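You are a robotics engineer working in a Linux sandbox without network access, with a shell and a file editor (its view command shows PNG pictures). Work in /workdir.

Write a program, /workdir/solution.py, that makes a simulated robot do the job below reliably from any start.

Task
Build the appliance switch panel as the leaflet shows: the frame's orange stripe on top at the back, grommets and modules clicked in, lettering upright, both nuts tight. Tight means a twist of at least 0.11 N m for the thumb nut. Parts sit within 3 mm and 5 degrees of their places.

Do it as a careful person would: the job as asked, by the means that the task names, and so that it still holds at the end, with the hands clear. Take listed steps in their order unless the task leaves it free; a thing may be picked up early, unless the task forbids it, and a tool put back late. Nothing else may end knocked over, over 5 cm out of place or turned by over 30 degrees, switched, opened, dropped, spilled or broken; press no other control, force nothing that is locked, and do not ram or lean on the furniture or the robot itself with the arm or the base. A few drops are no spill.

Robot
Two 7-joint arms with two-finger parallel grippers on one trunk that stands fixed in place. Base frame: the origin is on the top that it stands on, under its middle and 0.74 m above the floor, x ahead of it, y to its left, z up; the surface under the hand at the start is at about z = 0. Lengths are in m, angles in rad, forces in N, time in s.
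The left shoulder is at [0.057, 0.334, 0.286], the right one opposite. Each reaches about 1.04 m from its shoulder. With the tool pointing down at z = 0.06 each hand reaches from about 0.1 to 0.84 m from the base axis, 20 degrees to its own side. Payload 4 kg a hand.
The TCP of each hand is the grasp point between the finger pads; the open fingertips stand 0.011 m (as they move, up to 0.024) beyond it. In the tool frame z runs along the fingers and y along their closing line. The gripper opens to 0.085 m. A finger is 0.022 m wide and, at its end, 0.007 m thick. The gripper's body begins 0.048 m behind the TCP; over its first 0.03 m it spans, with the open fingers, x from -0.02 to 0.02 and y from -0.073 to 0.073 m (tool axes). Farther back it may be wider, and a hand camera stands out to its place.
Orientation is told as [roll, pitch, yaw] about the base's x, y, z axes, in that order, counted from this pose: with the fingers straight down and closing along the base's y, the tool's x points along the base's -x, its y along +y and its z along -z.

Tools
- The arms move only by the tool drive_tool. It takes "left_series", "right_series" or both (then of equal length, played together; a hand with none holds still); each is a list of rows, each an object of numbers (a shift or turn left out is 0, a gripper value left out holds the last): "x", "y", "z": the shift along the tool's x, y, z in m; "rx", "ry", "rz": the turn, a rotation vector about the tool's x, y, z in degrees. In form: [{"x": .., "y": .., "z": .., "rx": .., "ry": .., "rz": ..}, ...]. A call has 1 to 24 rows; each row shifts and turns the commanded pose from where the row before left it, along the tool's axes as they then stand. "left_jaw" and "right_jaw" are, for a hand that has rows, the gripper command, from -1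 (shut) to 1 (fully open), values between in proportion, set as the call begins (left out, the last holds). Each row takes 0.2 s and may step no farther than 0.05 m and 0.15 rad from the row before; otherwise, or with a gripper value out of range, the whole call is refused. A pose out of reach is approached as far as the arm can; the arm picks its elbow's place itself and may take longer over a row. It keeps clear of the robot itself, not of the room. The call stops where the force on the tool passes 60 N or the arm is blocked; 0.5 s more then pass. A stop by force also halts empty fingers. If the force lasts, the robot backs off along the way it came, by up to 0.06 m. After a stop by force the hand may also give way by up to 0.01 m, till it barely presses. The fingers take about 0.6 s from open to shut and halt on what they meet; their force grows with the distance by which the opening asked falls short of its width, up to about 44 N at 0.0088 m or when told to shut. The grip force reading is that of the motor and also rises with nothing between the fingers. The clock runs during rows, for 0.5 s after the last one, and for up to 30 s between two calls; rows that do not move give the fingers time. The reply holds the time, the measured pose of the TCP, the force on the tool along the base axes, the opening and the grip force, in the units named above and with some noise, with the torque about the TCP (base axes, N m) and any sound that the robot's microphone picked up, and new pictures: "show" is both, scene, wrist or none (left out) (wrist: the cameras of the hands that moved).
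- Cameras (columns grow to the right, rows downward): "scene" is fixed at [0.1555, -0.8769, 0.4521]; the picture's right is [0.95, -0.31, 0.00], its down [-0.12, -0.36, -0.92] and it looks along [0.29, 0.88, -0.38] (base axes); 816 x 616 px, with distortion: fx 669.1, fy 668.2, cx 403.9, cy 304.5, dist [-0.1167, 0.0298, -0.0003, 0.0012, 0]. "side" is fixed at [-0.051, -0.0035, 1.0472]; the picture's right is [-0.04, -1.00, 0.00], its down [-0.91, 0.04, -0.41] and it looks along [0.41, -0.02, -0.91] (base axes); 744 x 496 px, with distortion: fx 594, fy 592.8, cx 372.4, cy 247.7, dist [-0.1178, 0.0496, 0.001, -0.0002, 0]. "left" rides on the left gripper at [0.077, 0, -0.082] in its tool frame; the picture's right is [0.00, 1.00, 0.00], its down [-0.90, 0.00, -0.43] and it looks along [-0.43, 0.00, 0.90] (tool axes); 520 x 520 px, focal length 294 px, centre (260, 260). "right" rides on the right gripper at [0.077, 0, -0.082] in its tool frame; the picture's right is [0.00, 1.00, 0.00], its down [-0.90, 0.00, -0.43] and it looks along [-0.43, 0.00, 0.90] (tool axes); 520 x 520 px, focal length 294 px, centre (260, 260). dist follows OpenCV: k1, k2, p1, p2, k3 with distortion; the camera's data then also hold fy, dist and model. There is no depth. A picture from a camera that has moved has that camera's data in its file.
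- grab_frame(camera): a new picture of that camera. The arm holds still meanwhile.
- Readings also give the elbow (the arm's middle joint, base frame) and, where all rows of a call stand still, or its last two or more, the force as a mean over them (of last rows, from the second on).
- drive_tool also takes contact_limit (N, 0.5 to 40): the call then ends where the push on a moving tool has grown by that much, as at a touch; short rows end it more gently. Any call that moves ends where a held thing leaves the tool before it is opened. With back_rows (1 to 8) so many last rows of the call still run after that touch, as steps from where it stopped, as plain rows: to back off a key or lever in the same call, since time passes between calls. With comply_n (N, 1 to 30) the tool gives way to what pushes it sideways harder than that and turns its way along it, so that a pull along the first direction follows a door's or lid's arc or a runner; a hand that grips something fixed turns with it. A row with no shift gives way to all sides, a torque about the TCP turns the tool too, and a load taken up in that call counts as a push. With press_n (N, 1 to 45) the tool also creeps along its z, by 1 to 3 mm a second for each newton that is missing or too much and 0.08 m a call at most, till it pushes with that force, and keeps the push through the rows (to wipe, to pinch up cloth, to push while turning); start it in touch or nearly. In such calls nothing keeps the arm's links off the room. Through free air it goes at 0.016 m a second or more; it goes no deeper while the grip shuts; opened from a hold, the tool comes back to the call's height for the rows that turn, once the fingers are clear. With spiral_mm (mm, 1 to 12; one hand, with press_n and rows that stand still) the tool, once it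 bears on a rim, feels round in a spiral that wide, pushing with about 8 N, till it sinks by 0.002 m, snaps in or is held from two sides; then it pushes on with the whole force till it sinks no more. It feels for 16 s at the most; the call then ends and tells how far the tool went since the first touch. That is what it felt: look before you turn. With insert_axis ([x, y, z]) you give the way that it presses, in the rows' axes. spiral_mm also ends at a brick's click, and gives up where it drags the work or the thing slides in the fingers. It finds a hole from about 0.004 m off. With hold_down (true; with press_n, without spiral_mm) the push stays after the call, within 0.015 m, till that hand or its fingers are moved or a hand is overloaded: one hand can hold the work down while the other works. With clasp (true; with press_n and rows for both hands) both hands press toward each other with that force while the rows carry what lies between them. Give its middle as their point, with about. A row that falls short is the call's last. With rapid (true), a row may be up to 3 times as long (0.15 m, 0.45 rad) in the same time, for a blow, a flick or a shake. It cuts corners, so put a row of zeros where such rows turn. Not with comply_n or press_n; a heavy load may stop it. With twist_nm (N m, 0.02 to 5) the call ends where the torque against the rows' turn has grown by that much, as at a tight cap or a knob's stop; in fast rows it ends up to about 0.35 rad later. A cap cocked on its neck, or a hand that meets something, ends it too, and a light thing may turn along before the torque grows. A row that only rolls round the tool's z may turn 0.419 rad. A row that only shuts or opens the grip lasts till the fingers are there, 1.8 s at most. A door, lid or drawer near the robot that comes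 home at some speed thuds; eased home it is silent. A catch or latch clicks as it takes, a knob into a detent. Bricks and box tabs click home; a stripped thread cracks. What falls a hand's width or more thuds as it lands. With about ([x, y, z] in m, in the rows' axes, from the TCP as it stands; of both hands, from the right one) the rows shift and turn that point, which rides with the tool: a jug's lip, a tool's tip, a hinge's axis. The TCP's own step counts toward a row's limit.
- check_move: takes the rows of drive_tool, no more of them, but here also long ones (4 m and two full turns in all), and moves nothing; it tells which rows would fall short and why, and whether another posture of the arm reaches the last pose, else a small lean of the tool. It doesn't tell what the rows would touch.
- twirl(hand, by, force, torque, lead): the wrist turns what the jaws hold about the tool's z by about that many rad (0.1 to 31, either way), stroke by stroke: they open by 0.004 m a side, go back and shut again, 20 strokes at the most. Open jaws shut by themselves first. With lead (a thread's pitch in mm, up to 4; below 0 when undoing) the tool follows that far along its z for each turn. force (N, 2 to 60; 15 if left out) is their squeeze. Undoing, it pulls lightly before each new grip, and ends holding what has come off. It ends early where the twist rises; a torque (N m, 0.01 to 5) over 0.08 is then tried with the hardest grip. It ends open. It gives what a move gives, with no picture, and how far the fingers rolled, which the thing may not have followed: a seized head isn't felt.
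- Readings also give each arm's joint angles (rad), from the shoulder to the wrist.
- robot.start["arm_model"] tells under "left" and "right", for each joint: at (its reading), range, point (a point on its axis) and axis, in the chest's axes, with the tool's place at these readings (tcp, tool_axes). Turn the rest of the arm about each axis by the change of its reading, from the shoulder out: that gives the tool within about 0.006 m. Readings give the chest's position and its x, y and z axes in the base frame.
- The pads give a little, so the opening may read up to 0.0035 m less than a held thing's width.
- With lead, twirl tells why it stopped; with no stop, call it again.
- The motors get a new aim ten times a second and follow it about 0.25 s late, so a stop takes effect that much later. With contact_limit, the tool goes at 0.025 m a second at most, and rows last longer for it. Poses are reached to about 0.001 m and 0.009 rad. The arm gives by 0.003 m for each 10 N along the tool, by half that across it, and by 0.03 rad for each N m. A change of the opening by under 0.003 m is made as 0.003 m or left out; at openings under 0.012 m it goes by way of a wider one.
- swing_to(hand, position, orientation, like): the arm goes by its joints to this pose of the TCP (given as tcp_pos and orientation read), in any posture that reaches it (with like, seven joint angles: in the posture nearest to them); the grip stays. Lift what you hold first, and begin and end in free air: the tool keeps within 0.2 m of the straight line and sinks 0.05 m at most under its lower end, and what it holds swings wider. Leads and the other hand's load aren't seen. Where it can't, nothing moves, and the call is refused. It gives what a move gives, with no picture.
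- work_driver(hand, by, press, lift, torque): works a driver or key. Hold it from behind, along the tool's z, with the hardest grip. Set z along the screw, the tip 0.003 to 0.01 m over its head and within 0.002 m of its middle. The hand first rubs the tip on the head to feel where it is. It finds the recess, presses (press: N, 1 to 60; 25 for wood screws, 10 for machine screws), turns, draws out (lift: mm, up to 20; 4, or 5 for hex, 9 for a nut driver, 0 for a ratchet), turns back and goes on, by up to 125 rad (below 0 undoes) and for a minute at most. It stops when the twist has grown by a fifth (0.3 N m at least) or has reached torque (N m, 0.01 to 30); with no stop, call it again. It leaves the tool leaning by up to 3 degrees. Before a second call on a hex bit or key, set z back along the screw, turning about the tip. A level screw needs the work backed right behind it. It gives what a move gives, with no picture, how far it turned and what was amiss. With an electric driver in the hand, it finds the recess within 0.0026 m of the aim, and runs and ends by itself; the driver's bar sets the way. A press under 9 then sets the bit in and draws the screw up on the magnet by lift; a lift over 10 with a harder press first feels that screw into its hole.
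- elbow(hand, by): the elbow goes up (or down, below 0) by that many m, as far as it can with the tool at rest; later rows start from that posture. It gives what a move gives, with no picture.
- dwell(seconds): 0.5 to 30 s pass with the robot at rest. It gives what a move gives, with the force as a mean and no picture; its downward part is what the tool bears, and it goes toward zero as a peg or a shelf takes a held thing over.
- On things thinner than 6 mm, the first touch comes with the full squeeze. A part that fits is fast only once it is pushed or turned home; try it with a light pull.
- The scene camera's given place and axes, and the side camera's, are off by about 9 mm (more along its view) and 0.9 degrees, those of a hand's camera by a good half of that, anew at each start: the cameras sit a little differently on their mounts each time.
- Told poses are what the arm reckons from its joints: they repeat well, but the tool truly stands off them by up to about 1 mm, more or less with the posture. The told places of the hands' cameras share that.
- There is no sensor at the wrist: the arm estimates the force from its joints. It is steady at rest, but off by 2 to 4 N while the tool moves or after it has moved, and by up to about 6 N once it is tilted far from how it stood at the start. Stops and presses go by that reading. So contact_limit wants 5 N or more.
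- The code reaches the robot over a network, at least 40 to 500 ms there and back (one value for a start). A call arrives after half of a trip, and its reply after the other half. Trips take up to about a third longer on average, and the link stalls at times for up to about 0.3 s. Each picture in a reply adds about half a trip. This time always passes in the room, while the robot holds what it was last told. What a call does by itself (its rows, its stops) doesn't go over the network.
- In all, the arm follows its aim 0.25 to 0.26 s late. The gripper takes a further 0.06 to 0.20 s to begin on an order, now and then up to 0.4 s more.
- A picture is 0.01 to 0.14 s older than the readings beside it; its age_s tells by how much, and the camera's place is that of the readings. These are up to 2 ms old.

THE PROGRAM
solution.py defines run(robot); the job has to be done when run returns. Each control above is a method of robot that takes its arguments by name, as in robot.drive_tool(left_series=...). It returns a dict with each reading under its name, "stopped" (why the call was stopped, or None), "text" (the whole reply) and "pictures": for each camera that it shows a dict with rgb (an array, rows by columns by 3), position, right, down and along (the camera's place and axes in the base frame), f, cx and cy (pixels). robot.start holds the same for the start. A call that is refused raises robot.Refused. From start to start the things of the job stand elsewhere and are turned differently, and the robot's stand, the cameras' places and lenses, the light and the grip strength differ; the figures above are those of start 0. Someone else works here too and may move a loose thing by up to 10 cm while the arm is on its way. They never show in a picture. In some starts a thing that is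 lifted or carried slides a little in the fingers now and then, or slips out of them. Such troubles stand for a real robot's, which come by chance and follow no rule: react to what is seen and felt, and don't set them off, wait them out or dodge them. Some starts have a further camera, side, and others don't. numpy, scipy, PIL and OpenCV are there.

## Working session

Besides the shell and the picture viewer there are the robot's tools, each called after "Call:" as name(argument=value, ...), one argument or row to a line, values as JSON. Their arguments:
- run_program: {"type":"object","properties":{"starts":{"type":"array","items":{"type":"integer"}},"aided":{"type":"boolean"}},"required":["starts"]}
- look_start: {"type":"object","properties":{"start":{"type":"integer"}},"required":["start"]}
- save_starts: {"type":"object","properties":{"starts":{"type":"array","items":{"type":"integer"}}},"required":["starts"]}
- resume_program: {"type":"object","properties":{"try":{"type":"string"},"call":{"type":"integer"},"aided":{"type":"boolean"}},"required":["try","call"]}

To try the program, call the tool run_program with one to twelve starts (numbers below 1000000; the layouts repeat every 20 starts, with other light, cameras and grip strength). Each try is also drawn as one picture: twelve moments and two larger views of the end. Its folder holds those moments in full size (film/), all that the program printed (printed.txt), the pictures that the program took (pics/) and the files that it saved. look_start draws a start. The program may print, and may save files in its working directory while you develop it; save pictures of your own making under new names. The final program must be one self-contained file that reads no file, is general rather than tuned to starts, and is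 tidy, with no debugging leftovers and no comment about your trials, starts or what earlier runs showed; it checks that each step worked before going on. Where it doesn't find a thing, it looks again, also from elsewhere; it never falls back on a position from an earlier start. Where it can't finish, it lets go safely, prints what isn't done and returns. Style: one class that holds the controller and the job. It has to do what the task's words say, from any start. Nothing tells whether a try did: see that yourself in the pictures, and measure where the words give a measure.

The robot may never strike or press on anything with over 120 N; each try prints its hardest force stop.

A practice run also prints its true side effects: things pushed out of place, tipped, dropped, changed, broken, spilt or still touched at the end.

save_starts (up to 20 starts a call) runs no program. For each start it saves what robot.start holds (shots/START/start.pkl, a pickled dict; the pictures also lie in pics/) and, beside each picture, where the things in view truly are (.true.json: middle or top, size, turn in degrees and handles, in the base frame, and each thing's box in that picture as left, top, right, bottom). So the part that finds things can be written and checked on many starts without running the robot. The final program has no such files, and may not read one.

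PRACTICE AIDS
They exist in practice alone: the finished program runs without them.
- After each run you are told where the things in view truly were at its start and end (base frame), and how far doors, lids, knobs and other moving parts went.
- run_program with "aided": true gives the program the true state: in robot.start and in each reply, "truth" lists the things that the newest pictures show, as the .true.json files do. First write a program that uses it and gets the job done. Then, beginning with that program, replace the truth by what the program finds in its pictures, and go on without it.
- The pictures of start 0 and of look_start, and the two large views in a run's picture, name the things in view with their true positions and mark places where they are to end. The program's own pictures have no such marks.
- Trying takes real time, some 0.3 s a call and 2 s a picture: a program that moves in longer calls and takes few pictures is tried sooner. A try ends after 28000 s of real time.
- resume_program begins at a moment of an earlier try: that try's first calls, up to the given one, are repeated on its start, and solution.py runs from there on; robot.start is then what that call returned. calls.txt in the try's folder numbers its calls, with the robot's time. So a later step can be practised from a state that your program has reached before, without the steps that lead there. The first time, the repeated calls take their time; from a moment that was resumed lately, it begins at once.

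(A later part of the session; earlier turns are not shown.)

```bash
cd /workdir; cat src/9_fit.py
```

```text
    # ------------------------------------------------------------ fitting

    def seat_in(self, view, kind, at):
        """A part's seat, corrected by how the things that form it show in a view."""
        panel = self.panel[view.hand]
        bases = [('box', (0, 0, 0), 0.8)]
        if kind in ROCKERS + CARRIERS + ['fuse module']:
            bases = [('frame', (0, 0, RIM_TOP), 1.2)] + [('fuse module', (*at[:2], 44), 0.5)] * (kind in CARRIERS)
        for base, place, slack in bases:
            model, where = SHAPES[base], panel @ pose(place)
            others = [self.room_of(part) for part in self.fitted if apart(part.where, where)[0] > 5]
            clear = behind(view, np.vstack(others + [self.load(view.tool)]), model, where)
            freedom = np.diag([0.001, 0.001, 0.006, slack, slack, 0.1])
            where = align([clear], model, where, freedom, (3, 2, 1.5, 1, 1))
            if edge_support(clear, model, where) > 0.45:
                panel = where @ inverse(pose(place))
        return panel @ pose(at)

    def take_aim(self, kind, at):
        """Brings the held part over its seat, and gives the seat as the hand's camera sees it."""
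        part, hand = self.held, self.held.hand
        view = None
        for _ in range(6):
            strain, spin, waiting = self.approach(hand, kind, at, part.grip)
            if part.kind != kind:
                raise Setback(f'the {kind} in the hand turned out to be a {part.kind}')
            if strain >= 40 or -waiting[2, 2] < (0.9 if kind in OUTLINES else 0.98):
                raise Setback(f'the {kind} cannot be fitted in this grip')
            distance, angle = apart(self.tool(hand), waiting)
            if view and distance < 4 and angle < 0.06:
                return self.seat_in(view, kind, at) @ spin
            view = None
            if distance < 25 and angle < 0.3:
                self.follow(hand, [waiting])
                view = self.inspect()
            elif self.travel(hand, waiting):
                view = self.inspect()
        raise Setback(f'the {kind} could not be brought over its seat')

    def lower(self, hand, goal, entry):
        """Lowers the held part straight into its seat until it touches, and gives how high it then stands."""
        self.follow(hand, [lifted(goal, self.tool(hand)[2, 3] - goal[2, 3])])
        if not self.follow(hand, [lifted(goal, entry + 3)], contact_limit=10):
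            self.settle(hand, lifted(goal, entry + 3), 0.25)
            self.follow(hand, [lifted(goal, -1.5)], contact_limit=8)
        return self.tool(hand)[2, 3] - goal[2, 3]

    def press(self, hand, goal, force, **options):
        """Pushes the held part straight down, and gives how high it then stands."""
        downward = [float(value) for value in -self.tool(hand)[2, :3]]
        if options:
            options['insert_axis'] = downward
        self.play(hand, [STILL] * 6, press_n=force, **options)
        return self.tool(hand)[2, 3] - goal[2, 3]

    def insert(self, kind, at):
        """Puts the held part into its seat and drives it home, and gives the seat."""
        hand, (entry, force) = self.held.hand, ENTRIES[family(kind)]
        entry -= at[2]
        for attempt in range(4):
            seat = self.take_aim(kind, at)
            goal = seat @ self.held.grip
            self.heard = ''
            rise = self.lower(hand, goal, entry)
            if attempt and entry - 2.5 < rise < entry + 2.5:
                rise = self.press(hand, goal, force, spiral_mm=3)
            if rise < entry - 2.5 or kind == 'grommet' and rise < entry + 1:
                if kind == 'nut':
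                    return seat
                for _ in range(2):
                    if 'snap' not in self.heard and (rise > 0.7 or force > 20):
                        rise = self.press(hand, goal, force)
                    if 'snap' in self.heard or rise < 1.2 and force < 45:
                        return seat
                if rise < 0.7:
                    return seat
            self.rise(hand, entry + 12 - rise)
        raise Setback(f'the {kind} would not go into its seat')

    def lay_on(self, kind, at):
        """Lowers the cover until the fingers all but touch the carriers; they and the studs guide it the rest of the way."""
        hand = self.held.hand
        seat = self.take_aim(kind, at)
        goal = seat @ self.held.grip
        tips = np.vstack([box_corners(box) for box in hand_boxes(goal, self.held.width)[[0, 3]]])
        goal = lifted(goal, CARRIER_TOP + 0.8 - tips[:, 2].min())
        self.follow(hand, [lifted(goal, 8)])
        self.settle(hand, lifted(goal, 8), 0.25)
        self.follow(hand, [goal], contact_limit=8)
        return seat

    def tighten(self, seat):
        """Runs the held nut down its stud, until a fresh grip no longer turns it and it shows on the cover."""
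        nut, self.held = self.held, None
        hand = nut.hand
        for angle in [3] + [12] * 9:
            stopped = self.note(self.robot.twirl(hand=hand, by=angle, force=15, torque=NUT_TORQUE, lead=0.4))
            firm = 'torque' in (stopped or '') and abs(self.reading['fingers rolled']) < 0.5
            self.set_gap(hand, nut.width + 8)
            axes = hand_axes(split_axes(self.tool(hand)[:3, :3])[1])
            self.settle(hand, pose((*seat[:2, 3], self.panel[hand][2, 3] + NUT_GRIP + finger_length(nut.width)), axes))
            if firm and self.seen_in_seat(hand, nut, seat):
                self.held = nut
                return
        raise RuntimeError('a nut would not run down its stud')

    def seen_in_seat(self, hand, part, seat):
        """Looks whether a part sits in its seat, and notes its pose."""
        view = self.photo(hand)
        clear = self.unblocked(view, part.kind, seat)
        freedom = np.diag([0.02, 0.02, 0.02, 1, 1, 2])
        found = appraise(clear, part.kind, align([clear], SHAPES[part.kind], seat, freedom, (5, 3, 2, 1.5, 1, 1)))
        part.where, part.level, part.depth, part.doubts = found.where, seat[2, 3], np.inf, 0
        distance, angle = apart(found.where, seat)
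        return found.edges > 0.4 and distance < 3 and angle < 0.06

    def fit(self, kind, at):
        """Fits the held part, lets go and looks that it stays."""
        part, hand = self.held, self.held.hand
        seat = self.lay_on(kind, at) if kind == 'cover' else self.insert(kind, at)
        if kind == 'nut':
            self.tighten(seat)
        self.release(max(150 - self.tool(hand)[2, 3], 45))
        if not self.seen_in_seat(hand, part, seat) and kind != 'nut':
            self.parts.append(part)
            raise Setback(f'the {kind} does not sit as it should')
        self.fitted.append(part)

    # ------------------------------------------------------------ the job

    def step(self, kind, at):
        """Finds a part of a kind and fits it, however often it has to be set down or found again."""
        self.refused = []
        for _ in range(24):
            try:
                if self.held:
                    self.set_down()
                if self.lost:
                    self.recover()
                if not self.search(lambda: any(part.kind == kind for part in self.parts)):
                    raise RuntimeError(f'no {kind} was found')
                plan = self.choose(kind, at)
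                self.pick(plan, at if plan.direct else None)
                if plan.direct:
                    return self.fit(kind, at)
            except Setback as setback:
                print(f'Trying again, since {setback}.')
                self.back_off()
        raise RuntimeError(f'the {kind} could not be fitted')

    def recover(self):
        """Looks for a part that has gone astray, beginning where it last was."""
        lost, self.lost = self.lost, None
        self.search(lambda: self.missing(lost.kind) <= 0, [lost.at * (1, 1, 0)])

    def back_off(self):
        for hand in set(HANDS) - self.parked:
            with suppress(Setback):
                if self.tool(hand)[2, 3] < 120:
                    self.rise(hand, 130 - self.tool(hand)[2, 3])

    def build(self):
        try:
            self.survey()
            for kind, at in STEPS[len(self.fitted):]:
                self.step(kind, at)
            print('The panel is built.')
        except (RuntimeError, self.robot.Refused) as error:
            print(f'Stopped, since {error}. Not fitted:', ', '.join(kind for kind, _ in STEPS[len(self.fitted):]))
        self.withdraw()

    def withdraw(self):
        """Puts down what is still held and takes both hands away."""
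        with suppress(Setback, RuntimeError, self.robot.Refused):
            self.refused = []
            if self.held:
                self.let_go()
        with suppress(Setback, self.robot.Refused):
            self.back_off()
            for hand in HANDS:
                self.park(hand)


def run(robot):
    PanelBuilder(robot).build()
```

```bash
cd /workdir; cat src/8_pick.py
```

```text
    # ------------------------------------------------------------ planning

    def crowding(self, hand, tool, width, room):
        """How cramped the way down to a pose is for the open hand: 0 with room to spare, inf where it is blocked."""
        if lowest(hand_boxes(tool, width + PLAY)) < 0.3:
            return np.inf
        if not (self.has_room(hand, tool) and self.has_room(hand, lifted(tool, 75))):
            return np.inf
        least = min(clearance(hand_boxes(lifted(tool, height), width + PLAY), room, 8) for height in (0, 25, 50, 75))
        return (8 - least) * 0.4 if least > 1 else 20 - 4 * least if least > -3 else np.inf

    @staticmethod
    def hover(kind, tool):
        """The pose over a grip from which the part is looked at."""
        return lifted(tool, 110 if kind in OUTLINES else 75)

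    def approach(self, hand, kind, at, grip):
        """The easier way round for a held part to wait over its seat, as its strain, the turn and the hand's pose."""
        ways = []
        for spin in (np.eye(4), HALF_TURN)[:1 if kind in HANDED else 2]:
            seated = self.panel[hand] @ pose(at) @ spin @ grip
            waiting = lifted(seated, (108 if kind == 'cover' else 97) - at[2])
            ways.append((self.strain(hand, seated) + self.strain(hand, waiting), spin, waiting))
        return min(ways, key=lambda way: way[0] + 0.1 * apart(way[2], self.tool(hand))[1])

    def plans(self, part, at):
        """The ways to take up a part, either to fit it at once or to set it down better first.

        Their costs leave out the crowding and the place to set it down; the latter will cost no less than ahead.
        """
        kind, upright = part.kind, part.where[2, 2] > 0.93
        for spin in np.radians(range(0, 180, 30)) if kind in ROUND and upright else [0]:
            where = part.where @ pose(axes=turn(spin * Z))
            grips = [(True, *grip) for grip in seat_grips(kind) if upright and at]
            grips += [(False, *grip) for grip in waist_grips(kind, where)] if kind not in OUTLINES else []
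            for direct, grip, width, cost in grips:
                tool = where @ grip
                ahead = 0 if direct or can_rest(kind, FLAT, grip, width) else 9
                for hand in HANDS:
                    total = cost + self.strain(hand, tool) + self.strain(hand, self.hover(kind, tool))
                    total += 0.7 * (hand in self.parked) + (self.approach(hand, kind, at, grip)[0] if direct else 7)
                    if total < np.inf:
                        yield Record(part=part, hand=hand, direct=direct, grip=grip, width=width, tool=tool,
                                     cost=total, ahead=ahead)

    def best_plan(self, parts, at):
        """The cheapest plan for any of some parts, or one of endless cost."""
        best = Record(cost=np.inf)
        plans = [plan for part in parts for plan in self.plans(part, at)]
        for plan in sorted(plans, key=lambda plan: plan.cost + plan.ahead):
            if plan.cost + plan.ahead + 1 > best.cost:
                break
            plan.cost += self.crowding(plan.hand, plan.tool, plan.width, self.obstacles(plan.part))
            if plan.cost + plan.ahead + 1 < best.cost:
                plan.cost += 0 if plan.direct else self.landing(plan.hand, plan.part, plan.grip, plan.width)[0]
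                best = min(best, plan, key=lambda plan: plan.cost)
        return best

    def choose(self, kind, at):
        """The next thing to take up for a step: a part of its kind, or one that is in the way of it."""
        known = self.parts
        wanted = [part for part in known if part.kind == kind]
        wanted = [part for part in wanted if part.level > FLOOR_TOP - 1] or wanted
        best = self.best_plan(wanted, at)
        for other in known if best.cost > 25 else []:
            if other.kind not in OUTLINES and any(0 < apart(other.where, part.where)[0] < 120 for part in wanted):
                self.parts = [part for part in known if part is not other]
                freed = self.best_plan([part for part in wanted if part is not other], at)
                self.parts = known
                clearing = self.best_plan([other], None) if freed.cost + 10 < best.cost else None
                if clearing and clearing.cost < 25:
                    return clearing
        if best.cost == np.inf:
            raise RuntimeError(f'no hand can take the {kind}')
        return best

    def spots(self, hand, part):
        """Clear places on the bench from which a hand can take a part straight down, each with its cost."""
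        size = 31 if part.kind in OUTLINES else 13
        clear = cv2.erode(np.uint8(self.free), np.ones((size, size), np.uint8), borderValue=0)
        room, panel, found = self.obstacles(part), self.panel[hand][:3, 3], []
        posts = [0 * Z] + [arm.shoulder for arm in self.arms.values()]
        for spot in BENCH_GRID[::7, ::7][clear[::7, ::7] > 0]:
            if np.linalg.norm(spot - panel) < 400 and all(np.linalg.norm(spot - at) > 150 for at in self.rests):
                tool = pose(spot + 50 * Z, hand_axes(bearing(spot - self.arms[hand].shoulder) + QUARTER))
                cost = self.strain(hand, tool) + np.linalg.norm(spot - (panel + part.where[:3, 3]) / 2) / 300
                cost += sum(max(250 - np.hypot(*(spot - post)[:2]), 0) for post in posts) / 25
                spare = clearance(boxes(pose(spot), [(-2.8 * size, 2.8 * size) * 2 + (0, 150)]), room)
                if cost < 9 and spare > 5:
                    found.append((cost + (30 - spare) / 40, spot))
        return sorted(found, key=lambda entry: entry[0])[:50]

    def landing(self, hand, part, grip, width):
        """The cost and the pose of the best way to set a part down, with the grip that is to follow in mind."""
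        kind, room, spots, choices = part.kind, self.obstacles(part), self.spots(hand, part), []
        for down in {(side * x, side * y, z) for x, y, z in RESTS.get(family(kind), [FLAT]) for side in (1, -1)}:
            if down[2] > 0.5 or not can_rest(kind, down, grip, width):
                continue
            turned = [laid(SHAPES[kind], down, angle, np.zeros(3)) for angle in np.radians(range(0, 360, 20))]
            sequels = list(seat_grips(kind)) if down == FLAT else [
                sequel for sequel in waist_grips(kind, turned[0]) if can_rest(kind, FLAT, *sequel[:2])]
            for spot_cost, spot in spots:
                for where in (pose(spot) @ where for where in turned):
                    tool = where @ grip
                    cost = spot_cost + 9 * (down != FLAT) + 2 * (1 + tool[2, 2]) + self.strain(hand, tool)
                    if cost < np.inf:
                        cost += self.strain(hand, lifted(tool, 60)) + 0.2 * apart(tool, part.where @ grip)[1]
                        choices.append((cost, where, sequels))
        best = np.inf, None
        for cost, where, sequels in sorted(choices, key=lambda choice: choice[0])[:500]:
            if cost + 1 > best[0]:
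                break
            cost += self.prospect(where, sequels, room)
            if cost < best[0] and self.crowding(hand, where @ grip, width + 10, room) == 0:
                best = cost, where
        return best

    def prospect(self, where, grips, room):
        """The cost of the best of some grips on a part that lay in a pose."""
        ways = [(cost + self.strain(hand, where @ grip), hand, where @ grip, width)
                for grip, width, cost in grips for hand in HANDS]
        ways = sorted((way for way in ways if way[0] < 20), key=lambda way: way[0])[:2]
        return min((cost + self.crowding(*way, room) for cost, *way in ways), default=np.inf)

    # ------------------------------------------------------------ taking up and setting down

    def pick(self, plan, at):
        """Looks at a part from close by, then takes it up."""
        hand, part, kind = plan.hand, plan.part, plan.part.kind
        hover = self.hover(kind, plan.tool)

        def setback(reason):
            self.refused.append((hand, hover))
            return Setback(reason)

        if not self.travel(hand, hover, plan.width + PLAY):
            raise setback(f'the {hand} hand found no way to the {kind}')
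        view = self.photo(hand)
        if not self.review(view, part, closely=True):
            self.forget(part)
            self.lost = Record(kind=kind, at=plan.tool[:3, 3], fell=part.level > 15)
            self.observe(view)
            raise setback(f'the {kind} was not where it had been seen')
        self.observe(view, but=part)
        alike = [other for other in self.plans(part, at) if (np.array(apart(other.tool, plan.tool)) < (25, 0.3)).all()
                 and (other.hand, other.direct, other.width) == (hand, plan.direct, plan.width)]
        plan = min(alike, key=lambda other: other.cost + 9 * apart(other.tool, plan.tool)[1] + other.ahead
                   + self.crowding(hand, other.tool, other.width, self.obstacles(part)), default=None)
        if part.kind != kind or not plan or self.crowding(hand, plan.tool, plan.width, self.obstacles(part)) == np.inf:
            raise Setback(f'the {kind} looked different from close by')
        if not self.reaches(hand, [lifted(plan.tool, 45), plan.tool]):
            raise setback(f'the {hand} hand cannot reach down to the {kind}')
        if self.follow(hand, [lifted(plan.tool, 45)]) or self.follow(hand, [plan.tool], contact_limit=10):
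            raise setback(f'the fingers met something on the way to the {kind}')
        self.settle(hand, plan.tool)
        self.set_gap(hand, 0)
        if not -4.5 < self.gap(hand) - plan.width < 2:
            self.set_gap(hand, max(self.gap(hand), plan.width) + PLAY)
            raise Setback(f'the fingers did not close on the {kind} as they should')
        self.forget(part)
        if kind in OUTLINES:
            self.rests.append(part.where[:3, 3])
        self.held, part.hand, part.grip, part.width = part, hand, plan.grip, plan.width

    def inspect(self):
        """Looks how the held part sits between the pads, and gives the view."""
        part = self.held
        view = self.photo(part.hand)
        model, where = SHAPES[part.kind], view.tool @ inverse(part.grip)
        firm = pad_freedom(view.tool, where, part.width)
        loose = firm * np.array([[1.5], [4], [1], [3], [1.2], [3]])

        def support(where):
            return edge_support(view, model, where)

        best = align([view], model, where, firm, (3, 2, 1.5, 1, 1))
        tried = [align([view], model, where, loose, (5, 3, 2))]
        if support(best) < 0.62:
            tried += [align([view], model, nudged(where, (0, tilt, 0, across, 0, along) @ loose), loose, (5, 3, 2))
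                      for tilt in (0, -3, 3, -6, 6) for across in (0, -1.5, 1.5) for along in (0, -3, 3, 6)]
        slid = align([view], model, max(tried, key=support), loose, (2, 1.5, 1, 1))
        if support(slid) > support(best) + 0.09:
            best = slid
        found = appraise(view, part.kind, best)
        if found.edges > 0.4:
            part.where = best
            self.identify(view, part, found)
            part.grip = inverse(part.where) @ view.tool
        return view

    def set_down(self):
        """Sets the held part down on a clear place, as well as its grip allows."""
        part, hand = self.held, self.held.hand
        for _ in range(5):
            where = self.landing(hand, part, part.grip, part.width)[1]
            if where is None:
                break
            if not self.travel(hand, lifted(where @ part.grip, 60)):
                continue
            view = self.inspect()
            self.observe(view)
            where = min((where, where @ HALF_TURN), key=lambda where: apart(where @ part.grip, view.tool)[1])
            goal = where @ part.grip
            if lowest(hand_boxes(goal, part.width)) < 0:
                continue
            if clearance(self.body(goal, part.width + PLAY), self.obstacles()) < 3 or not self.reaches(hand, [goal]):
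                self.refused.append((hand, view.tool))
                continue
            self.touch_down(goal)
            part.where, part.level, part.depth, part.doubts = where, 0, np.inf, 0
            self.parts.append(part)
            return
        self.let_go()

    def let_go(self):
        """Lowers the held part to the bench as it hangs, and leaves it to settle and be found again."""
        part, hand = self.held, self.held.hand
        heading = split_axes(self.tool(hand)[:3, :3])[1]
        goals = [pose(spot, hand_axes(heading + spin)) for _, spot in self.spots(hand, part)[:20:4] for spin in (0, 2, -2)]
        goals = [lifted(goal, 1.5 - lowest(self.body(goal, part.width))) for goal in goals]
        for goal in goals:
            if self.crowding(hand, goal, part.width, self.obstacles()) < 2 and self.travel(hand, lifted(goal, 60)):
                self.touch_down(goal)
                self.lost = Record(kind=part.kind, at=goal[:3, 3], fell=False)
                return
        raise RuntimeError(f'no place was found to set the {part.kind} down')

    def touch_down(self, goal):
        hand = self.held.hand
        if not self.follow(hand, [lifted(goal, 12)], contact_limit=15):
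            self.follow(hand, [lifted(goal, -1.5)], contact_limit=8)
        self.release(60)

    def release(self, height):
        part, self.held = self.held, None
        self.set_gap(part.hand, part.width + 7)
        self.rise(part.hand, height)
```

```bash
cd /workdir; cat src/7_map.py
```

```text
    # ------------------------------------------------------------ the map of the bench

    def survey(self):
        """Finds the box, calibrates both cameras on it and finds the parts."""
        panel = self.find_box()
        standing, views = self.fixtures, []
        self.furnish(standing, panel, 0, 80)
        for hand in HANDS[::-1]:
            some = self.calibrate(hand, panel, 0) or self.calibrate(hand, panel, 0.5)
            if not some:
                raise RuntimeError(f'the {hand} camera could not be matched with the box')
            views += some
        self.furnish(standing, self.panel['left'], self.leaflet_middle(views), 6)
        for view in views:
            self.observe(view)
        self.search(lambda: not any(map(self.missing, KEY_PAINT)))

    def furnish(self, standing, panel, middle, margin):
        """Puts the box, the leaflet and the wall on the map."""
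        half = LEAFLET_WIDTH / 2 + margin
        self.fixtures, self.wall = np.vstack([standing, boxes(panel, BOX_ROOM)]), boxes(panel, WALL)
        self.leaflet = boxes(panel @ SLOPE, [(middle - half, middle + half, 0, 150, 0, 330)])

    def leaflet_middle(self, views):
        """How far to the right of the box the leaflet stands."""
        xs = np.arange(-320, 321, 2.0)
        points = np.stack(np.meshgrid(xs, 0, np.arange(6, 90, 4.0), indexing='ij'), 3)[:, 0]
        paper = np.zeros(len(xs))
        for view in views:
            pixels, depth = project(view, moved(self.panel[view.hand] @ SLOPE, points))
            printed = np.maximum(likeness(view, WHITE), likeness(view, BRASS)) - likeness(view, BENCH)
            paper += (pick_from(printed * ~view.hidden, pixels) * (depth > 1)).sum(1)
        span = LEAFLET_WIDTH // 2 + 1
        return xs[np.convolve(paper, np.ones(span), 'valid').argmax() + span // 2]

    def missing(self, kind):
        """How many parts of a kind are neither fitted, nor held, nor on the map."""
        known = self.parts + self.fitted + [self.held] * bool(self.held)
        return sum(step[0] == kind for step in STEPS) - sum(part.kind == kind for part in known)

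    def search(self, found, first=()):
        """Looks over the bench, then once more from other sides, until a condition is met."""
        panel = self.panel['left']
        lookouts = [moved(panel, np.array([x, y, 0.0])) for x, y in LOOKOUTS]
        along = bearing(panel[:3, 0])
        for distance, headings in ((320, (0, np.pi, -QUARTER)), (260, (QUARTER, 2.4, 0.7, -2.4, -0.7))):
            for target in list(first) + lookouts:
                for hand in sorted(HANDS, key=lambda hand: abs(np.linalg.norm(target - self.arms[hand].shoulder) - 400)):
                    if found():
                        return True
                    view = self.look(hand, target, distance, along + np.array(headings))
                    if view:
                        self.observe(view)
                        break
        return found()

    def forget(self, part):
        self.parts = [other for other in self.parts if other is not part]

    def observe(self, view, but=None):
        """Brings the map up to date with a view."""
        for part in [part for part in self.parts if part is not but]:
            self.review(view, part)
        for kind in KEY_PAINT:
            if any(self.missing(other) > 0 for other in look_alikes(kind)):
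                self.discover(view, kind)
        pixels, depth = project(view, BENCH_GRID)
        self.free |= (pick_from(likeness(view, BENCH) * ~view.hidden, pixels) > 0.6) & (depth > 1) & (depth < 450)

    def unblocked(self, view, kind, where, but=None):
        """A view that is aware of all the things in front of a part."""
        return behind(view, np.vstack([self.obstacles(but), self.load(view.tool)]), SHAPES[kind], where)

    def review(self, view, part, closely=False):
        """Checks a part of the map against a view, and tells whether it was seen."""
        model = SHAPES[part.kind]
        middle = moved(part.where, model.middle)
        pixel, depth = project(view, middle)
        if not 60 < depth < 430 or np.abs(pixel - view.centre).max() > view.centre[0]:
            return False
        view = self.unblocked(view, part.kind, part.where, part)
        expected = appraise(view, part.kind, part.where)
        if expected.shown < (0.35 if part.kind in OUTLINES else 0.6):
            return False
        found = refit(view, part.kind, part.where)
        if not found.sound or closely and part.kind not in OUTLINES:
            at = middle * (1, 1, 0) + part.level * Z
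            others = [other for other in candidates(view, part.kind, at) if other.score > found.score + 0.03
                      and np.linalg.norm(other.middle - middle) < 0.8 * model.radius + 8 and other.shown > 0.5]
            found = best_of([found] + others)
        if not found.sound:
            part.doubts += (expected.shown > 0.8) * (2 if found.match < 0.4 and found.edges < 0.5 else 0.5)
            if part.doubts > 1:
                self.forget(part)
            return False
        distance, angle = apart(found.where, part.where)
        if found.depth < part.depth * 1.1 or closely or distance > 5 and found.shown > 0.85:
            part.where, part.depth = found.where, found.depth
            part.sense *= angle < 0.5
        part.doubts = 0
        self.identify(view, part, found)
        return True

    def discover(self, view, kind, level=0):
        """Adds the parts of a kind that a view shows and the map lacks."""
        model = SHAPES[kind]
        taken = footprint(view, np.vstack([self.obstacles(), self.load(view.tool)]), 1)
        for at in seeds(view, kind, level, taken)[:2 if kind in OUTLINES else 6]:
            if project(view, at)[1] > 430 or np.linalg.norm(at - self.panel[view.hand][:3, 3]) > 620:
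                continue
            clear = self.unblocked(view, kind, pose(at))
            found = best_of(candidates(clear, kind, at))
            if found and found.sound and found.shown > (0.7 if kind in OUTLINES else 0.8):
                core = boxes(found.where, model.middle[:, None] + (model.span - model.middle[:, None]) * 0.6)
                if clearance(core, self.obstacles()) > 0:
                    part = Record(kind=kind, where=found.where, depth=found.depth, level=level, doubts=0, sense=0,
                                  votes=dict.fromkeys(look_alikes(kind), 0) | {kind: 0.01})
                    self.identify(clear, part, found)
                    self.parts.append(part)

    @staticmethod
    def identify(view, part, found):
        """Adds what a view says about a part's colour and about which way round it is."""
        weight = (150 / found.depth) ** 2
        if len(found.head) > 30:
            for kind in part.votes:
                like = pick_from(likeness(view, KEY_PAINT[kind]), found.head).mean()
                shiny = kind == 'fuse module' and dark_headed(view, found.where)
                part.votes['black rocker' if shiny else kind] += like * weight * min(len(found.head) / 400, 1)
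            part.kind = max(part.votes, key=part.votes.get)
        if part.kind in HANDED:
            same, other = (appraise(view, part.kind, where).score for where in (found.where, found.where @ HALF_TURN))
            part.sense += (same - other) * weight
            if part.sense < 0:
                part.where, part.sense = part.where @ HALF_TURN, -part.sense
```

```bash
cd /workdir; cat src/2_vision.py src/3_detect.py
```

```text
# ---------------------------------------------------------------- vision

def project(view, points):
    """Pixels and depths of points in a view."""
    local = (points - view.camera[:3, 3]) @ view.camera[:3, :3]
    depth = np.maximum(local[..., 2:], 1)
    return local[..., :2] / depth * view.focal + view.centre, depth[..., 0]


def rays_through(view, pixels):
    """Rays of unit depth through pixels."""
    flat = (pixels - view.centre) / view.focal
    return flat @ view.camera[:3, :2].T + view.camera[:3, 2]


def ground(view, pixels, height):
    """Where the rays through pixels meet a level plane."""
    rays = rays_through(view, pixels)
    return view.camera[:3, 3] + rays * (height - view.camera[2, 3]) / np.minimum(rays[..., 2:], -0.05)


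def render(view, model, where, pixels):
    """The depth and the face of a model at each pixel."""
    back = inverse(where)
    return cast(model, moved(back, view.camera[:3, 3]), rays_through(view, pixels) @ back[:3, :3].T)


def pick_from(image, pixels, outside=0):
    """The values of an image at the nearest pixels."""
    u, v = np.moveaxis(np.rint(pixels).astype(int), -1, 0)
    height, width = image.shape[:2]
    values = image[v.clip(0, height - 1), u.clip(0, width - 1)]
    values[(u < 0) | (v < 0) | (u >= width) | (v >= height)] = outside
    return values


def footprint(view, things, margin=0):
    """The mask of the pixels that some boxes cover."""
    mask = np.zeros(view.rgb.shape[:2], np.uint8)
    for box in things:
        pixels, depth = project(view, box_corners(box))
        if (depth > 1).any():
            hull = cv2.convexHull(np.rint(pixels.clip(-2e4, 2e4)).astype(np.int32))
            cv2.fillConvexPoly(mask, hull, 1)
    return cv2.dilate(mask, np.ones((2 * margin + 1,) * 2, np.uint8)) > 0


def behind(view, things, model, where):
    """The same view, aware of those boxes that may stand in front of a model."""
    lines = [np.linspace(low - 8, high + 8, int((high - low) / 12) + 3) for low, high in model.span]
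    points = moved(where, np.stack(np.meshgrid(*lines), 3).reshape(-1, 3))
    return Record(**{**vars(view), 'blockers': things[in_the_way(things, view.camera[:3, 3], points).any(0)]})


def out_of_sight(view, points, pixels):
    return pick_from(view.hidden, pixels, True) | in_the_way(view.blockers, view.camera[:3, 3], points).any(1)


def visible_edges(view, model, where):
    """Points on the edges of a model that show in a view, with their pixels and the edges' normals there."""
    ends = project(view, moved(where, model.edges))[0]
    along = ends[:, 1] - ends[:, 0]
    length = np.linalg.norm(along, axis=1)
    spacing = np.clip(np.ptp(ends[:, 0], axis=0).max() / 25, 2, 9)
    count = np.clip(np.rint(length / spacing), 1, 60).astype(int) * (length > 0.8)
    count[0] = max(count[0], 1)
    edge = np.repeat(np.arange(len(count)), count)
    share = (np.arange(len(edge)) - np.repeat(np.cumsum(count) - count, count) + 0.5) / count[edge]
    points = model.edges[edge, 0] + (model.edges[edge, 1] - model.edges[edge, 0]) * share[:, None]
    pixels, depth = project(view, moved(where, points))
    normal = (along[edge] / np.maximum(length[edge, None], 1e-6))[:, ::-1] * (1, -1)
    (one, face), (two, other) = (render(view, model, where, pixels + normal * side) for side in (-0.05, 0.05))
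    one, two = np.minimum(one, 1e6), np.minimum(two, 1e6)
    crease = (model.normals[face] * model.normals[other]).sum(1) < 0.8
    shows = (np.abs(one - two) > 1.5) | crease | (model.paints[face] != model.paints[other])
    shows &= (np.abs(np.minimum(one, two) - depth) < 0.4) & ~out_of_sight(view, moved(where, points), pixels)
    return Record(points=points[shows], pixels=pixels[shows], normal=normal[shows])


def match_edges(view, edges, reach):
    """How far along its normal the picture's edge lies from each model edge point, and how clear it is."""
    if not len(edges.pixels):
        return np.zeros(0), np.zeros(0)
    steps = np.arange(-2 * reach - 2, 2 * reach + 2.01, 0.5)
    tangent = edges.normal[:, ::-1] * (1, -1)
    probes = (edges.pixels[:, None, None] + edges.normal[:, None, None] * steps[:, None, None]
              + tangent[:, None, None] * np.array([-1.2, 0, 1.2])[:, None]).astype(np.float32)
    profile = cv2.remap(view.rgb, probes.reshape(len(probes), -1, 2), None, cv2.INTER_LINEAR,
                        borderMode=cv2.BORDER_REPLICATE).reshape(*probes.shape[:3], 3).mean(2)
    slope = np.linalg.norm(gaussian_filter1d(profile, 1.2, axis=1, order=1), axis=2) * 2
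    inner = slope[:, 1:-1]
    peaks = inner * ((inner >= slope[:, :-2]) & (inner > slope[:, 2:]))
    best = (np.sqrt(peaks) * np.exp(-steps[1:-1] ** 2 / (2 * reach ** 2))).argmax(1) + 1
    before, peak, after = (slope[np.arange(len(best)), best + k] for k in (-1, 0, 1))
    fine = np.clip((before - after) / np.minimum(before - 2 * peak + after, -1e-6), -1, 1) / 4
    return steps[best] + fine, np.clip(peak / 12, 0, 1)


def nudged(where, twist):
    """A pose turned about its own origin and shifted, both along the base axes."""
    return pose(where[:3, 3] + twist[3:], turn(twist[:3]) @ where[:3, :3])


def align(views, model, where, freedom, reaches, mount_freedom=None):
    """Fits a model's edges to pictures.

    The rows of freedom are the twists by which the pose may be off, each about as large as is likely.
    With mount_freedom the seat of the views' camera is fitted too, and the views are corrected by it.
    """
    mount_freedom = np.zeros((0, 6)) if mount_freedom is None else mount_freedom
    split = len(freedom)
    total = np.zeros(split + len(mount_freedom))
    for reach in reaches:
        matches = []
        for view in views:
            edges = visible_edges(view, model, where)
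            offset, strength = match_edges(view, edges, reach)
            matches.append((edges, edges.pixels + edges.normal * offset[:, None], strength))
        for _ in range(3):
            normal_matrix, gradient = np.eye(len(total)), total.copy()
            for view, (edges, target, strength) in zip(views, matches):
                points = moved(where, edges.points)
                pixels, depth = project(view, points)
                error = ((pixels - target) * edges.normal).sum(1)
                slant = ((pixels - view.centre) * edges.normal).sum(1)
                pull = np.c_[edges.normal * view.focal, -slant] / depth[:, None]
                push = pull @ view.camera[:3, :3].T
                local = moved(inverse(view.camera), points)
                rows = np.c_[np.c_[np.cross(points - where[:3, 3], push), push] @ freedom.T,
                             -np.c_[np.cross(local, pull), pull] @ mount_freedom.T]
                scale = max(reach / 3, 0.3)
                weight = strength ** 2 / (1 + (error / scale) ** 2) / (3 * scale) ** 2
                normal_matrix += rows.T @ (rows * weight[:, None])
                gradient += rows.T @ (error * weight)
            step = -np.linalg.solve(normal_matrix, gradient)
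            total += step
            where = nudged(where, step[:split] @ freedom)
            for view in views:
                view.camera = view.camera @ nudged(np.eye(4), step[split:] @ mount_freedom)
    return where


def edge_support(view, model, where):
    """The share of a model's visible edge points that lie on an edge of the picture."""
    edges = visible_edges(view, model, where)
    offset, strength = match_edges(view, edges, 1)
    return (strength / (1 + (offset / 0.7) ** 4)).sum() / (len(offset) + 1)


# How each paint looks beside the bench: lightness and its spread, warmth, greenness,
# and the spread along and across its hue.
LOOKS = {
    BENCH: (-0.15, 0.28, 0.0, 0.0, 0.035, 0.014),
    WHITE: (0.0, 0.38, -0.135, -0.027, 0.04, 0.016),
    CAVITY: (-0.5, 0.4, -0.15, -0.027, 0.05, 0.018),
    BLUE: (-0.5, 0.35, -0.95, -0.1, 0.26, 0.05),
    YELLOW: (-0.3, 0.3, 1.2, 0.48, 0.3, 0.05),
    GREEN: (-0.6, 0.35, -0.38, 0.45, 0.16, 0.06),
    BLACK: (-1.15, 0.26, -0.25, -0.04, 0.07, 0.025),
    RED: (-0.65, 0.35, 0.72, -0.39, 0.22, 0.06),
    BROWN: (-0.68, 0.34, 0.28, -0.05, 0.08, 0.028),
    BRASS: (-0.25, 0.35, 0.65, 0.16, 0.17, 0.04),
    SLATE: (-0.55, 0.32, -0.24, -0.04, 0.05, 0.018),
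    ORANGE: (-0.1, 0.25, 0.8, 0.03, 0.17, 0.04),
    BOARD: (0.15, 0.25, 0.09, 0.012, 0.035, 0.014),
    STEEL: (0.1, 0.4, -0.19, -0.036, 0.05, 0.018),
    HOLE: (-0.8, 0.25, 0.0, 0.0, 0.12, 0.025),
}

# The ways in which a thing can lie, as its direction that then points down.
FLAT, OVERTURNED = (0, 0, -1), (0, 0, 1)
RESTS = {
    'grommet': [FLAT, OVERTURNED, (1, 0, 0)],
    'nut': [FLAT, OVERTURNED, (1, 0, 0)],
    'carrier': [FLAT, (1, 0, 0), (0, 1, 0)],
    'module': [FLAT, (1, 0, -0.075), (0, 1, -0.135), OVERTURNED],
    'rocker': [FLAT, (1, 0, -0.075), (-1, 0, -0.075), (0, 1, -0.135), (0, -1, -0.135), (0, 0.13, 1)],
}
# The height and the half sizes of the rectangles by which the large things are found.
OUTLINES = {'box': [(BOARD_TOP, 100, 95), (RIM_TOP, 69, 69)], 'frame': [(21, 69, 69)], 'cover': [(22, 73, 73)]}
KEY_PAINT = {'frame': SLATE, 'cover': BRASS, 'yellow rocker': YELLOW, 'green rocker': GREEN, 'blue rocker': BLUE,
             'black rocker': BLACK, 'fuse module': WHITE, 'brown carrier': BROWN, 'red carrier': RED,
             'grommet': BLACK, 'nut': BRASS}
ROCKERS = ['blue rocker', 'yellow rocker', 'green rocker', 'black rocker']
CARRIERS = ['brown carrier', 'red carrier']
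ROUND, HANDED = ('grommet', 'nut'), ROCKERS + ['frame']
LYING = np.diag([0.01, 0.01, 0.2, 5, 5, 0.2])
LOOSE = np.diag([0.1, 0.1, 0.1, 6, 6, 6])


def family(kind):
    return kind.split()[-1]


def facing_leaflet(where):
    """Of the two poses in which the box looks alike, the one with its back away from the robot."""
    return where if where[0, 1] > 0 else where @ HALF_TURN


def tints(rgb):
    """Lightness, warmth and greenness of each pixel, on a logarithmic scale."""
    red, green, blue = np.moveaxis(np.log(cv2.GaussianBlur(rgb, (0, 0), 0.7) + 12), 2, 0)
    light = (red + green + blue) / 3
    return np.stack([light, red - blue + 0.1 * light, green - (red + blue) / 2], 2)


def likeness(view, paint):
    """How much each pixel looks like a paint, from 0 to 1."""
    if paint not in view.likeness:
        light, light_spread, warmth, green, along, across = LOOKS[paint]
        hue = unit(np.array([warmth, green] if np.hypot(warmth, green) > 0.3 else [1, 0.17]))
        scale = np.array([[1 / light_spread, 0, 0], [0, *hue / along], [0, -hue[1] / across, hue[0] / across]])
        shift = -scale @ (view.bench + (light, warmth, green))
        distance = np.square(cv2.transform(view.tints, np.c_[scale, shift])).sum(2)
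        view.likeness[paint] = 1 / (1 + (distance / 9) ** 3)
    return view.likeness[paint]


def evidence(view, paint):
    """What each pixel says for a thing of this paint being there rather than none."""
    return (likeness(view, paint) - 0.4 - 0.3 * likeness(view, BENCH)) * ~view.hidden


def laid(model, down, angle, at):
    """The pose of a model that lies with one direction down and its middle over a point."""
    down = unit(np.array(down, float))
    axes = turn(angle * Z) @ turn(np.pi * X if down[2] > 0.999 else swing(down, -Z))
    middle = axes @ model.middle
    return pose(at - middle * (1, 1, 0) - Z * (model.corners @ axes[2]).min(), axes)


def patch(view, point, radius, cells):
    """A square grid of pixels round a point, no finer than the picture, and its step."""
    centre, depth = project(view, point)
    half = radius * view.focal / depth * 1.15
    step = max(2 * half / cells, 1)
    line = np.arange(-np.ceil(half / step), np.ceil(half / step) + 1) * step
    return np.stack(np.meshgrid(line, line), 2) + np.rint(centre), step


def seeds(view, kind, height, taken):
    """Points of a level where the picture has about a thing's worth of its paint, the likeliest first."""
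    model = SHAPES[kind]
    level = height + model.middle[2]
    size = model.radius * view.focal / (view.camera[2, 3] - level)
    shrink = max(size / 6, 1)
    paint = cv2.resize(likeness(view, KEY_PAINT[kind]) * ~(view.hidden | taken), None, fx=1 / shrink, fy=1 / shrink,
                       interpolation=cv2.INTER_AREA)
    near, wide = (cv2.GaussianBlur(paint, (0, 0), size / shrink * k, borderType=cv2.BORDER_CONSTANT) for k in (0.4, 1.2))
    peak = near - wide
    v, u = np.nonzero((peak == cv2.dilate(peak, np.ones((9, 9), np.uint8))) & (peak > 0.07))
    order = np.argsort(-peak[v, u])
    return ground(view, (np.c_[u, v][order] + 0.5) * shrink - 0.5, level) * (1, 1, 0) + height * Z


def guesses(view, kind, at, count):
    """The poses near a point in which a thing's paints and edges cover the picture best."""
    model = SHAPES[kind]
    middle = at + model.middle[2] * Z
    pixels, step = patch(view, middle, model.radius, 34)
    slack = int(len(pixels) * 0.4)
    line = np.arange(-(len(pixels) // 2) - slack, len(pixels) // 2 + slack + 1) * step
    centre = pixels[len(pixels) // 2, len(pixels) // 2]
    window = np.stack(np.meshgrid(line, line), 2) + centre
    paints = np.unique(model.paints)
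    maps = [pick_from(cv2.blur(evidence(view, paint), (int(step),) * 2), window) for paint in paints]
    colours = pick_from(cv2.blur(view.tints, (int(step),) * 2), window)
    seen = ~pick_from(view.hidden, window, True)
    for axis in (0, 1):
        contrast = np.linalg.norm(np.gradient(colours, axis=axis), axis=2)
        maps.append(np.float32(np.minimum(contrast / 0.08, 1) - 0.45) * seen * 2.5)
    maps = np.stack(maps, 2)
    found = []
    for down in RESTS[family(kind)]:
        plain = down in (FLAT, OVERTURNED) and family(kind) != 'rocker'
        angles = [0] if plain and kind in ROUND else np.arange(0, 180 if plain else 360, 12)
        tried = []
        for angle in np.radians(angles):
            where = laid(model, down, angle, at)
            face = render(view, model, where, pixels.reshape(-1, 2))[1].reshape(pixels.shape[:2])
            facet = np.where(face < 0, -1, model.facets[face])
            masks = [(model.paints[face] == paint) & (face >= 0) for paint in paints]
            masks += [(np.gradient(facet, axis=axis) != 0) / 2 for axis in (0, 1)]
            worth = cv2.matchTemplate(maps, np.float32(np.stack(masks, 2)), cv2.TM_CCORR)
            _, best, _, corner = cv2.minMaxLoc(worth)
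            shift = np.diff(ground(view, centre + np.outer([0, step], np.subtract(corner, slack)), middle[2]), axis=0)
            tried.append((best, pose(shift[0]) @ where))
        found += [guess for k, guess in enumerate(tried)
                  if guess[0] >= max(tried[k - 1][0], tried[(k + 1) % len(tried)][0])]
    found.sort(key=lambda guess: -guess[0])
    return [where for worth, where in found[:count] if worth > max(0.5 * found[0][0], 0)]


def outline_guesses(view, kind, at, spread):
    """The poses near a point in which the rectangles of a large thing lie best on the picture's edges."""
    cell = 2.5
    line = np.arange(-spread - 110, spread + 110, cell)
    grid = np.stack(np.meshgrid(line, line, 0), 3)[:, :, 0]
    image = view.tints @ np.float32([1, 1, 0])
    image[view.hidden] = np.nan
    best, where = -1, None
    for angle in np.radians(np.arange(0, 180 if kind == 'box' else 90, 2)):
        level, worth = pose(at, turn(angle * Z)), 0
        for height, *half in OUTLINES[kind]:
            pixels = np.float32(project(view, moved(lifted(level, height), grid))[0])
            top = cv2.remap(image, pixels, None, cv2.INTER_LINEAR, borderValue=np.nan)
            for axis, (offset, length) in zip((1, 0), (half, half[::-1])):
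                step = np.nan_to_num(np.abs(np.gradient(top, axis=axis))).clip(0, 0.1)
                side = cv2.blur(step, (2, int(2 * length / cell))[::1 if axis else -1])
                worth = worth + sum(np.roll(side, sign * round(offset / cell), axis) for sign in (-1, 1))
        worth[np.abs(grid).max(2) > spread] = 0
        if worth.max() > best:
            best, where = worth.max(), level @ pose(grid.reshape(-1, 3)[worth.argmax()])
    where = lifted(where, OUTLINES[kind][0][0] - SHAPES[kind].span[2, 1]) if kind != 'box' else where
    return [where @ pose(axes=turn(k * QUARTER * Z)) for k in range(4 if kind == 'frame' else 2)]


def appraise(view, kind, where):
    """How well a thing in a pose explains a view."""
    model = SHAPES[kind]
    middle = moved(where, model.middle)
    grid, step = patch(view, middle, model.radius * 1.2, 80)
    pixels = grid.reshape(-1, 2)
    depths, face = render(view, model, where, pixels)
    depth = project(view, middle)[1]
    points = view.camera[:3, 3] + rays_through(view, pixels) * np.where(face < 0, depth, depths)[:, None]
    seen = ~out_of_sight(view, points, pixels)
    inside = (face >= 0) & seen
    match, leak = np.zeros(len(face)), np.zeros(len(face))
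    for paint in np.unique(model.paints[face[inside]]):
        like = pick_from(likeness(view, paint), pixels)
        match[model.paints[face] == paint] = like[model.paints[face] == paint]
        leak = np.maximum(leak, like)
    silhouette = np.uint8(face >= 0).reshape(grid.shape[:2])
    near, far = (cv2.dilate(silhouette, np.ones((size, size), np.uint8)).ravel() > 0 for size in (3, 9))
    border = far & ~near & seen
    bench = pick_from(likeness(view, BENCH), pixels)
    worth = (match - 0.4 - 0.3 * bench)[inside].sum() * (step * depth / view.focal / model.radius) ** 2
    head = inside & (model.owner[face] >= 2 if family(kind) in ('rocker', 'module') else model.paints[face] != WHITE)
    found = Record(kind=kind, where=where, middle=middle, depth=depth, head=pixels[head], worth=worth,
                   shown=inside.sum() / max((face >= 0).sum(), 1), match=match[inside].sum() / max(inside.sum(), 1),
                   leak=(leak * (1 - bench))[border].sum() / max(border.sum(), 1), edges=edge_support(view, model, where))
    # Only the modules are about as likely to lie as to stand.
    unusual = (1 - where[2, 2]) * (0.06 if kind in ROUND else 0.03 if kind in CARRIERS or where[2, 2] < -0.5 else 0)
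    found.score = found.edges + 0.15 * worth - unusual
    merit = found.edges - 0.5 * found.leak + 0.5 * min(found.match - 0.65, 0)
    found.sound = found.match > 0.35 and merit > (0.68 if kind in ROUND else 0.48)
    return found


def refit(view, kind, where):
    """A thing fitted to the edges near a pose, and appraised."""
    if kind in OUTLINES:
        freedom, reaches = LYING + np.diag([0, 0, 0, 0, 0, 6]) if kind == 'box' else LOOSE, (4, 3, 2, 1.5, 1, 1)
    else:
        size = view.focal / project(view, where[:3, 3])[1]
        freedom, reaches = LYING, (np.clip(2.5 * size, 2.5, 6), 2, 1.5, 1)
    return appraise(view, kind, align([view], SHAPES[kind], where, freedom, reaches))


def candidates(view, kind, at, spread=45):
    """A thing's likely poses over a point, fitted and appraised."""
    tried = outline_guesses(view, kind, at, spread) if kind in OUTLINES else guesses(view, kind, at, 8)
    return [refit(view, kind, where) for where in tried]


def best_of(findings):
    return max(findings, key=lambda found: found.score, default=None)


def dark_headed(view, where):
    """Whether a module's head is darker than its body on the side that faces the camera, however they shine."""
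    eye = unit(moved(inverse(where), view.camera[:3, 3]) - 20 * Z)
    axis = np.abs(eye[:2]).argmax()
    points = np.zeros((2, 5, 3))
    points[..., 1 - axis] = np.linspace(-7, 7, 5)
    points[..., axis] = np.sign(eye[axis]) * (11.3, 17.5)[axis]
    points[..., 2] = [[31], [11]]
    pixels = project(view, moved(where, points))[0]
    head, body = pick_from(view.tints[..., 0], pixels)
    return abs(eye[axis]) > 0.35 and not pick_from(view.hidden, pixels, True).any() and np.median(body - head) > 0.25


def look_alikes(kind):
    """The kinds that differ from a kind by little more than their colour, itself among them."""
    return next((kinds for kinds in (ROCKERS + ['fuse module'], CARRIERS) if kind in kinds), [kind])
```

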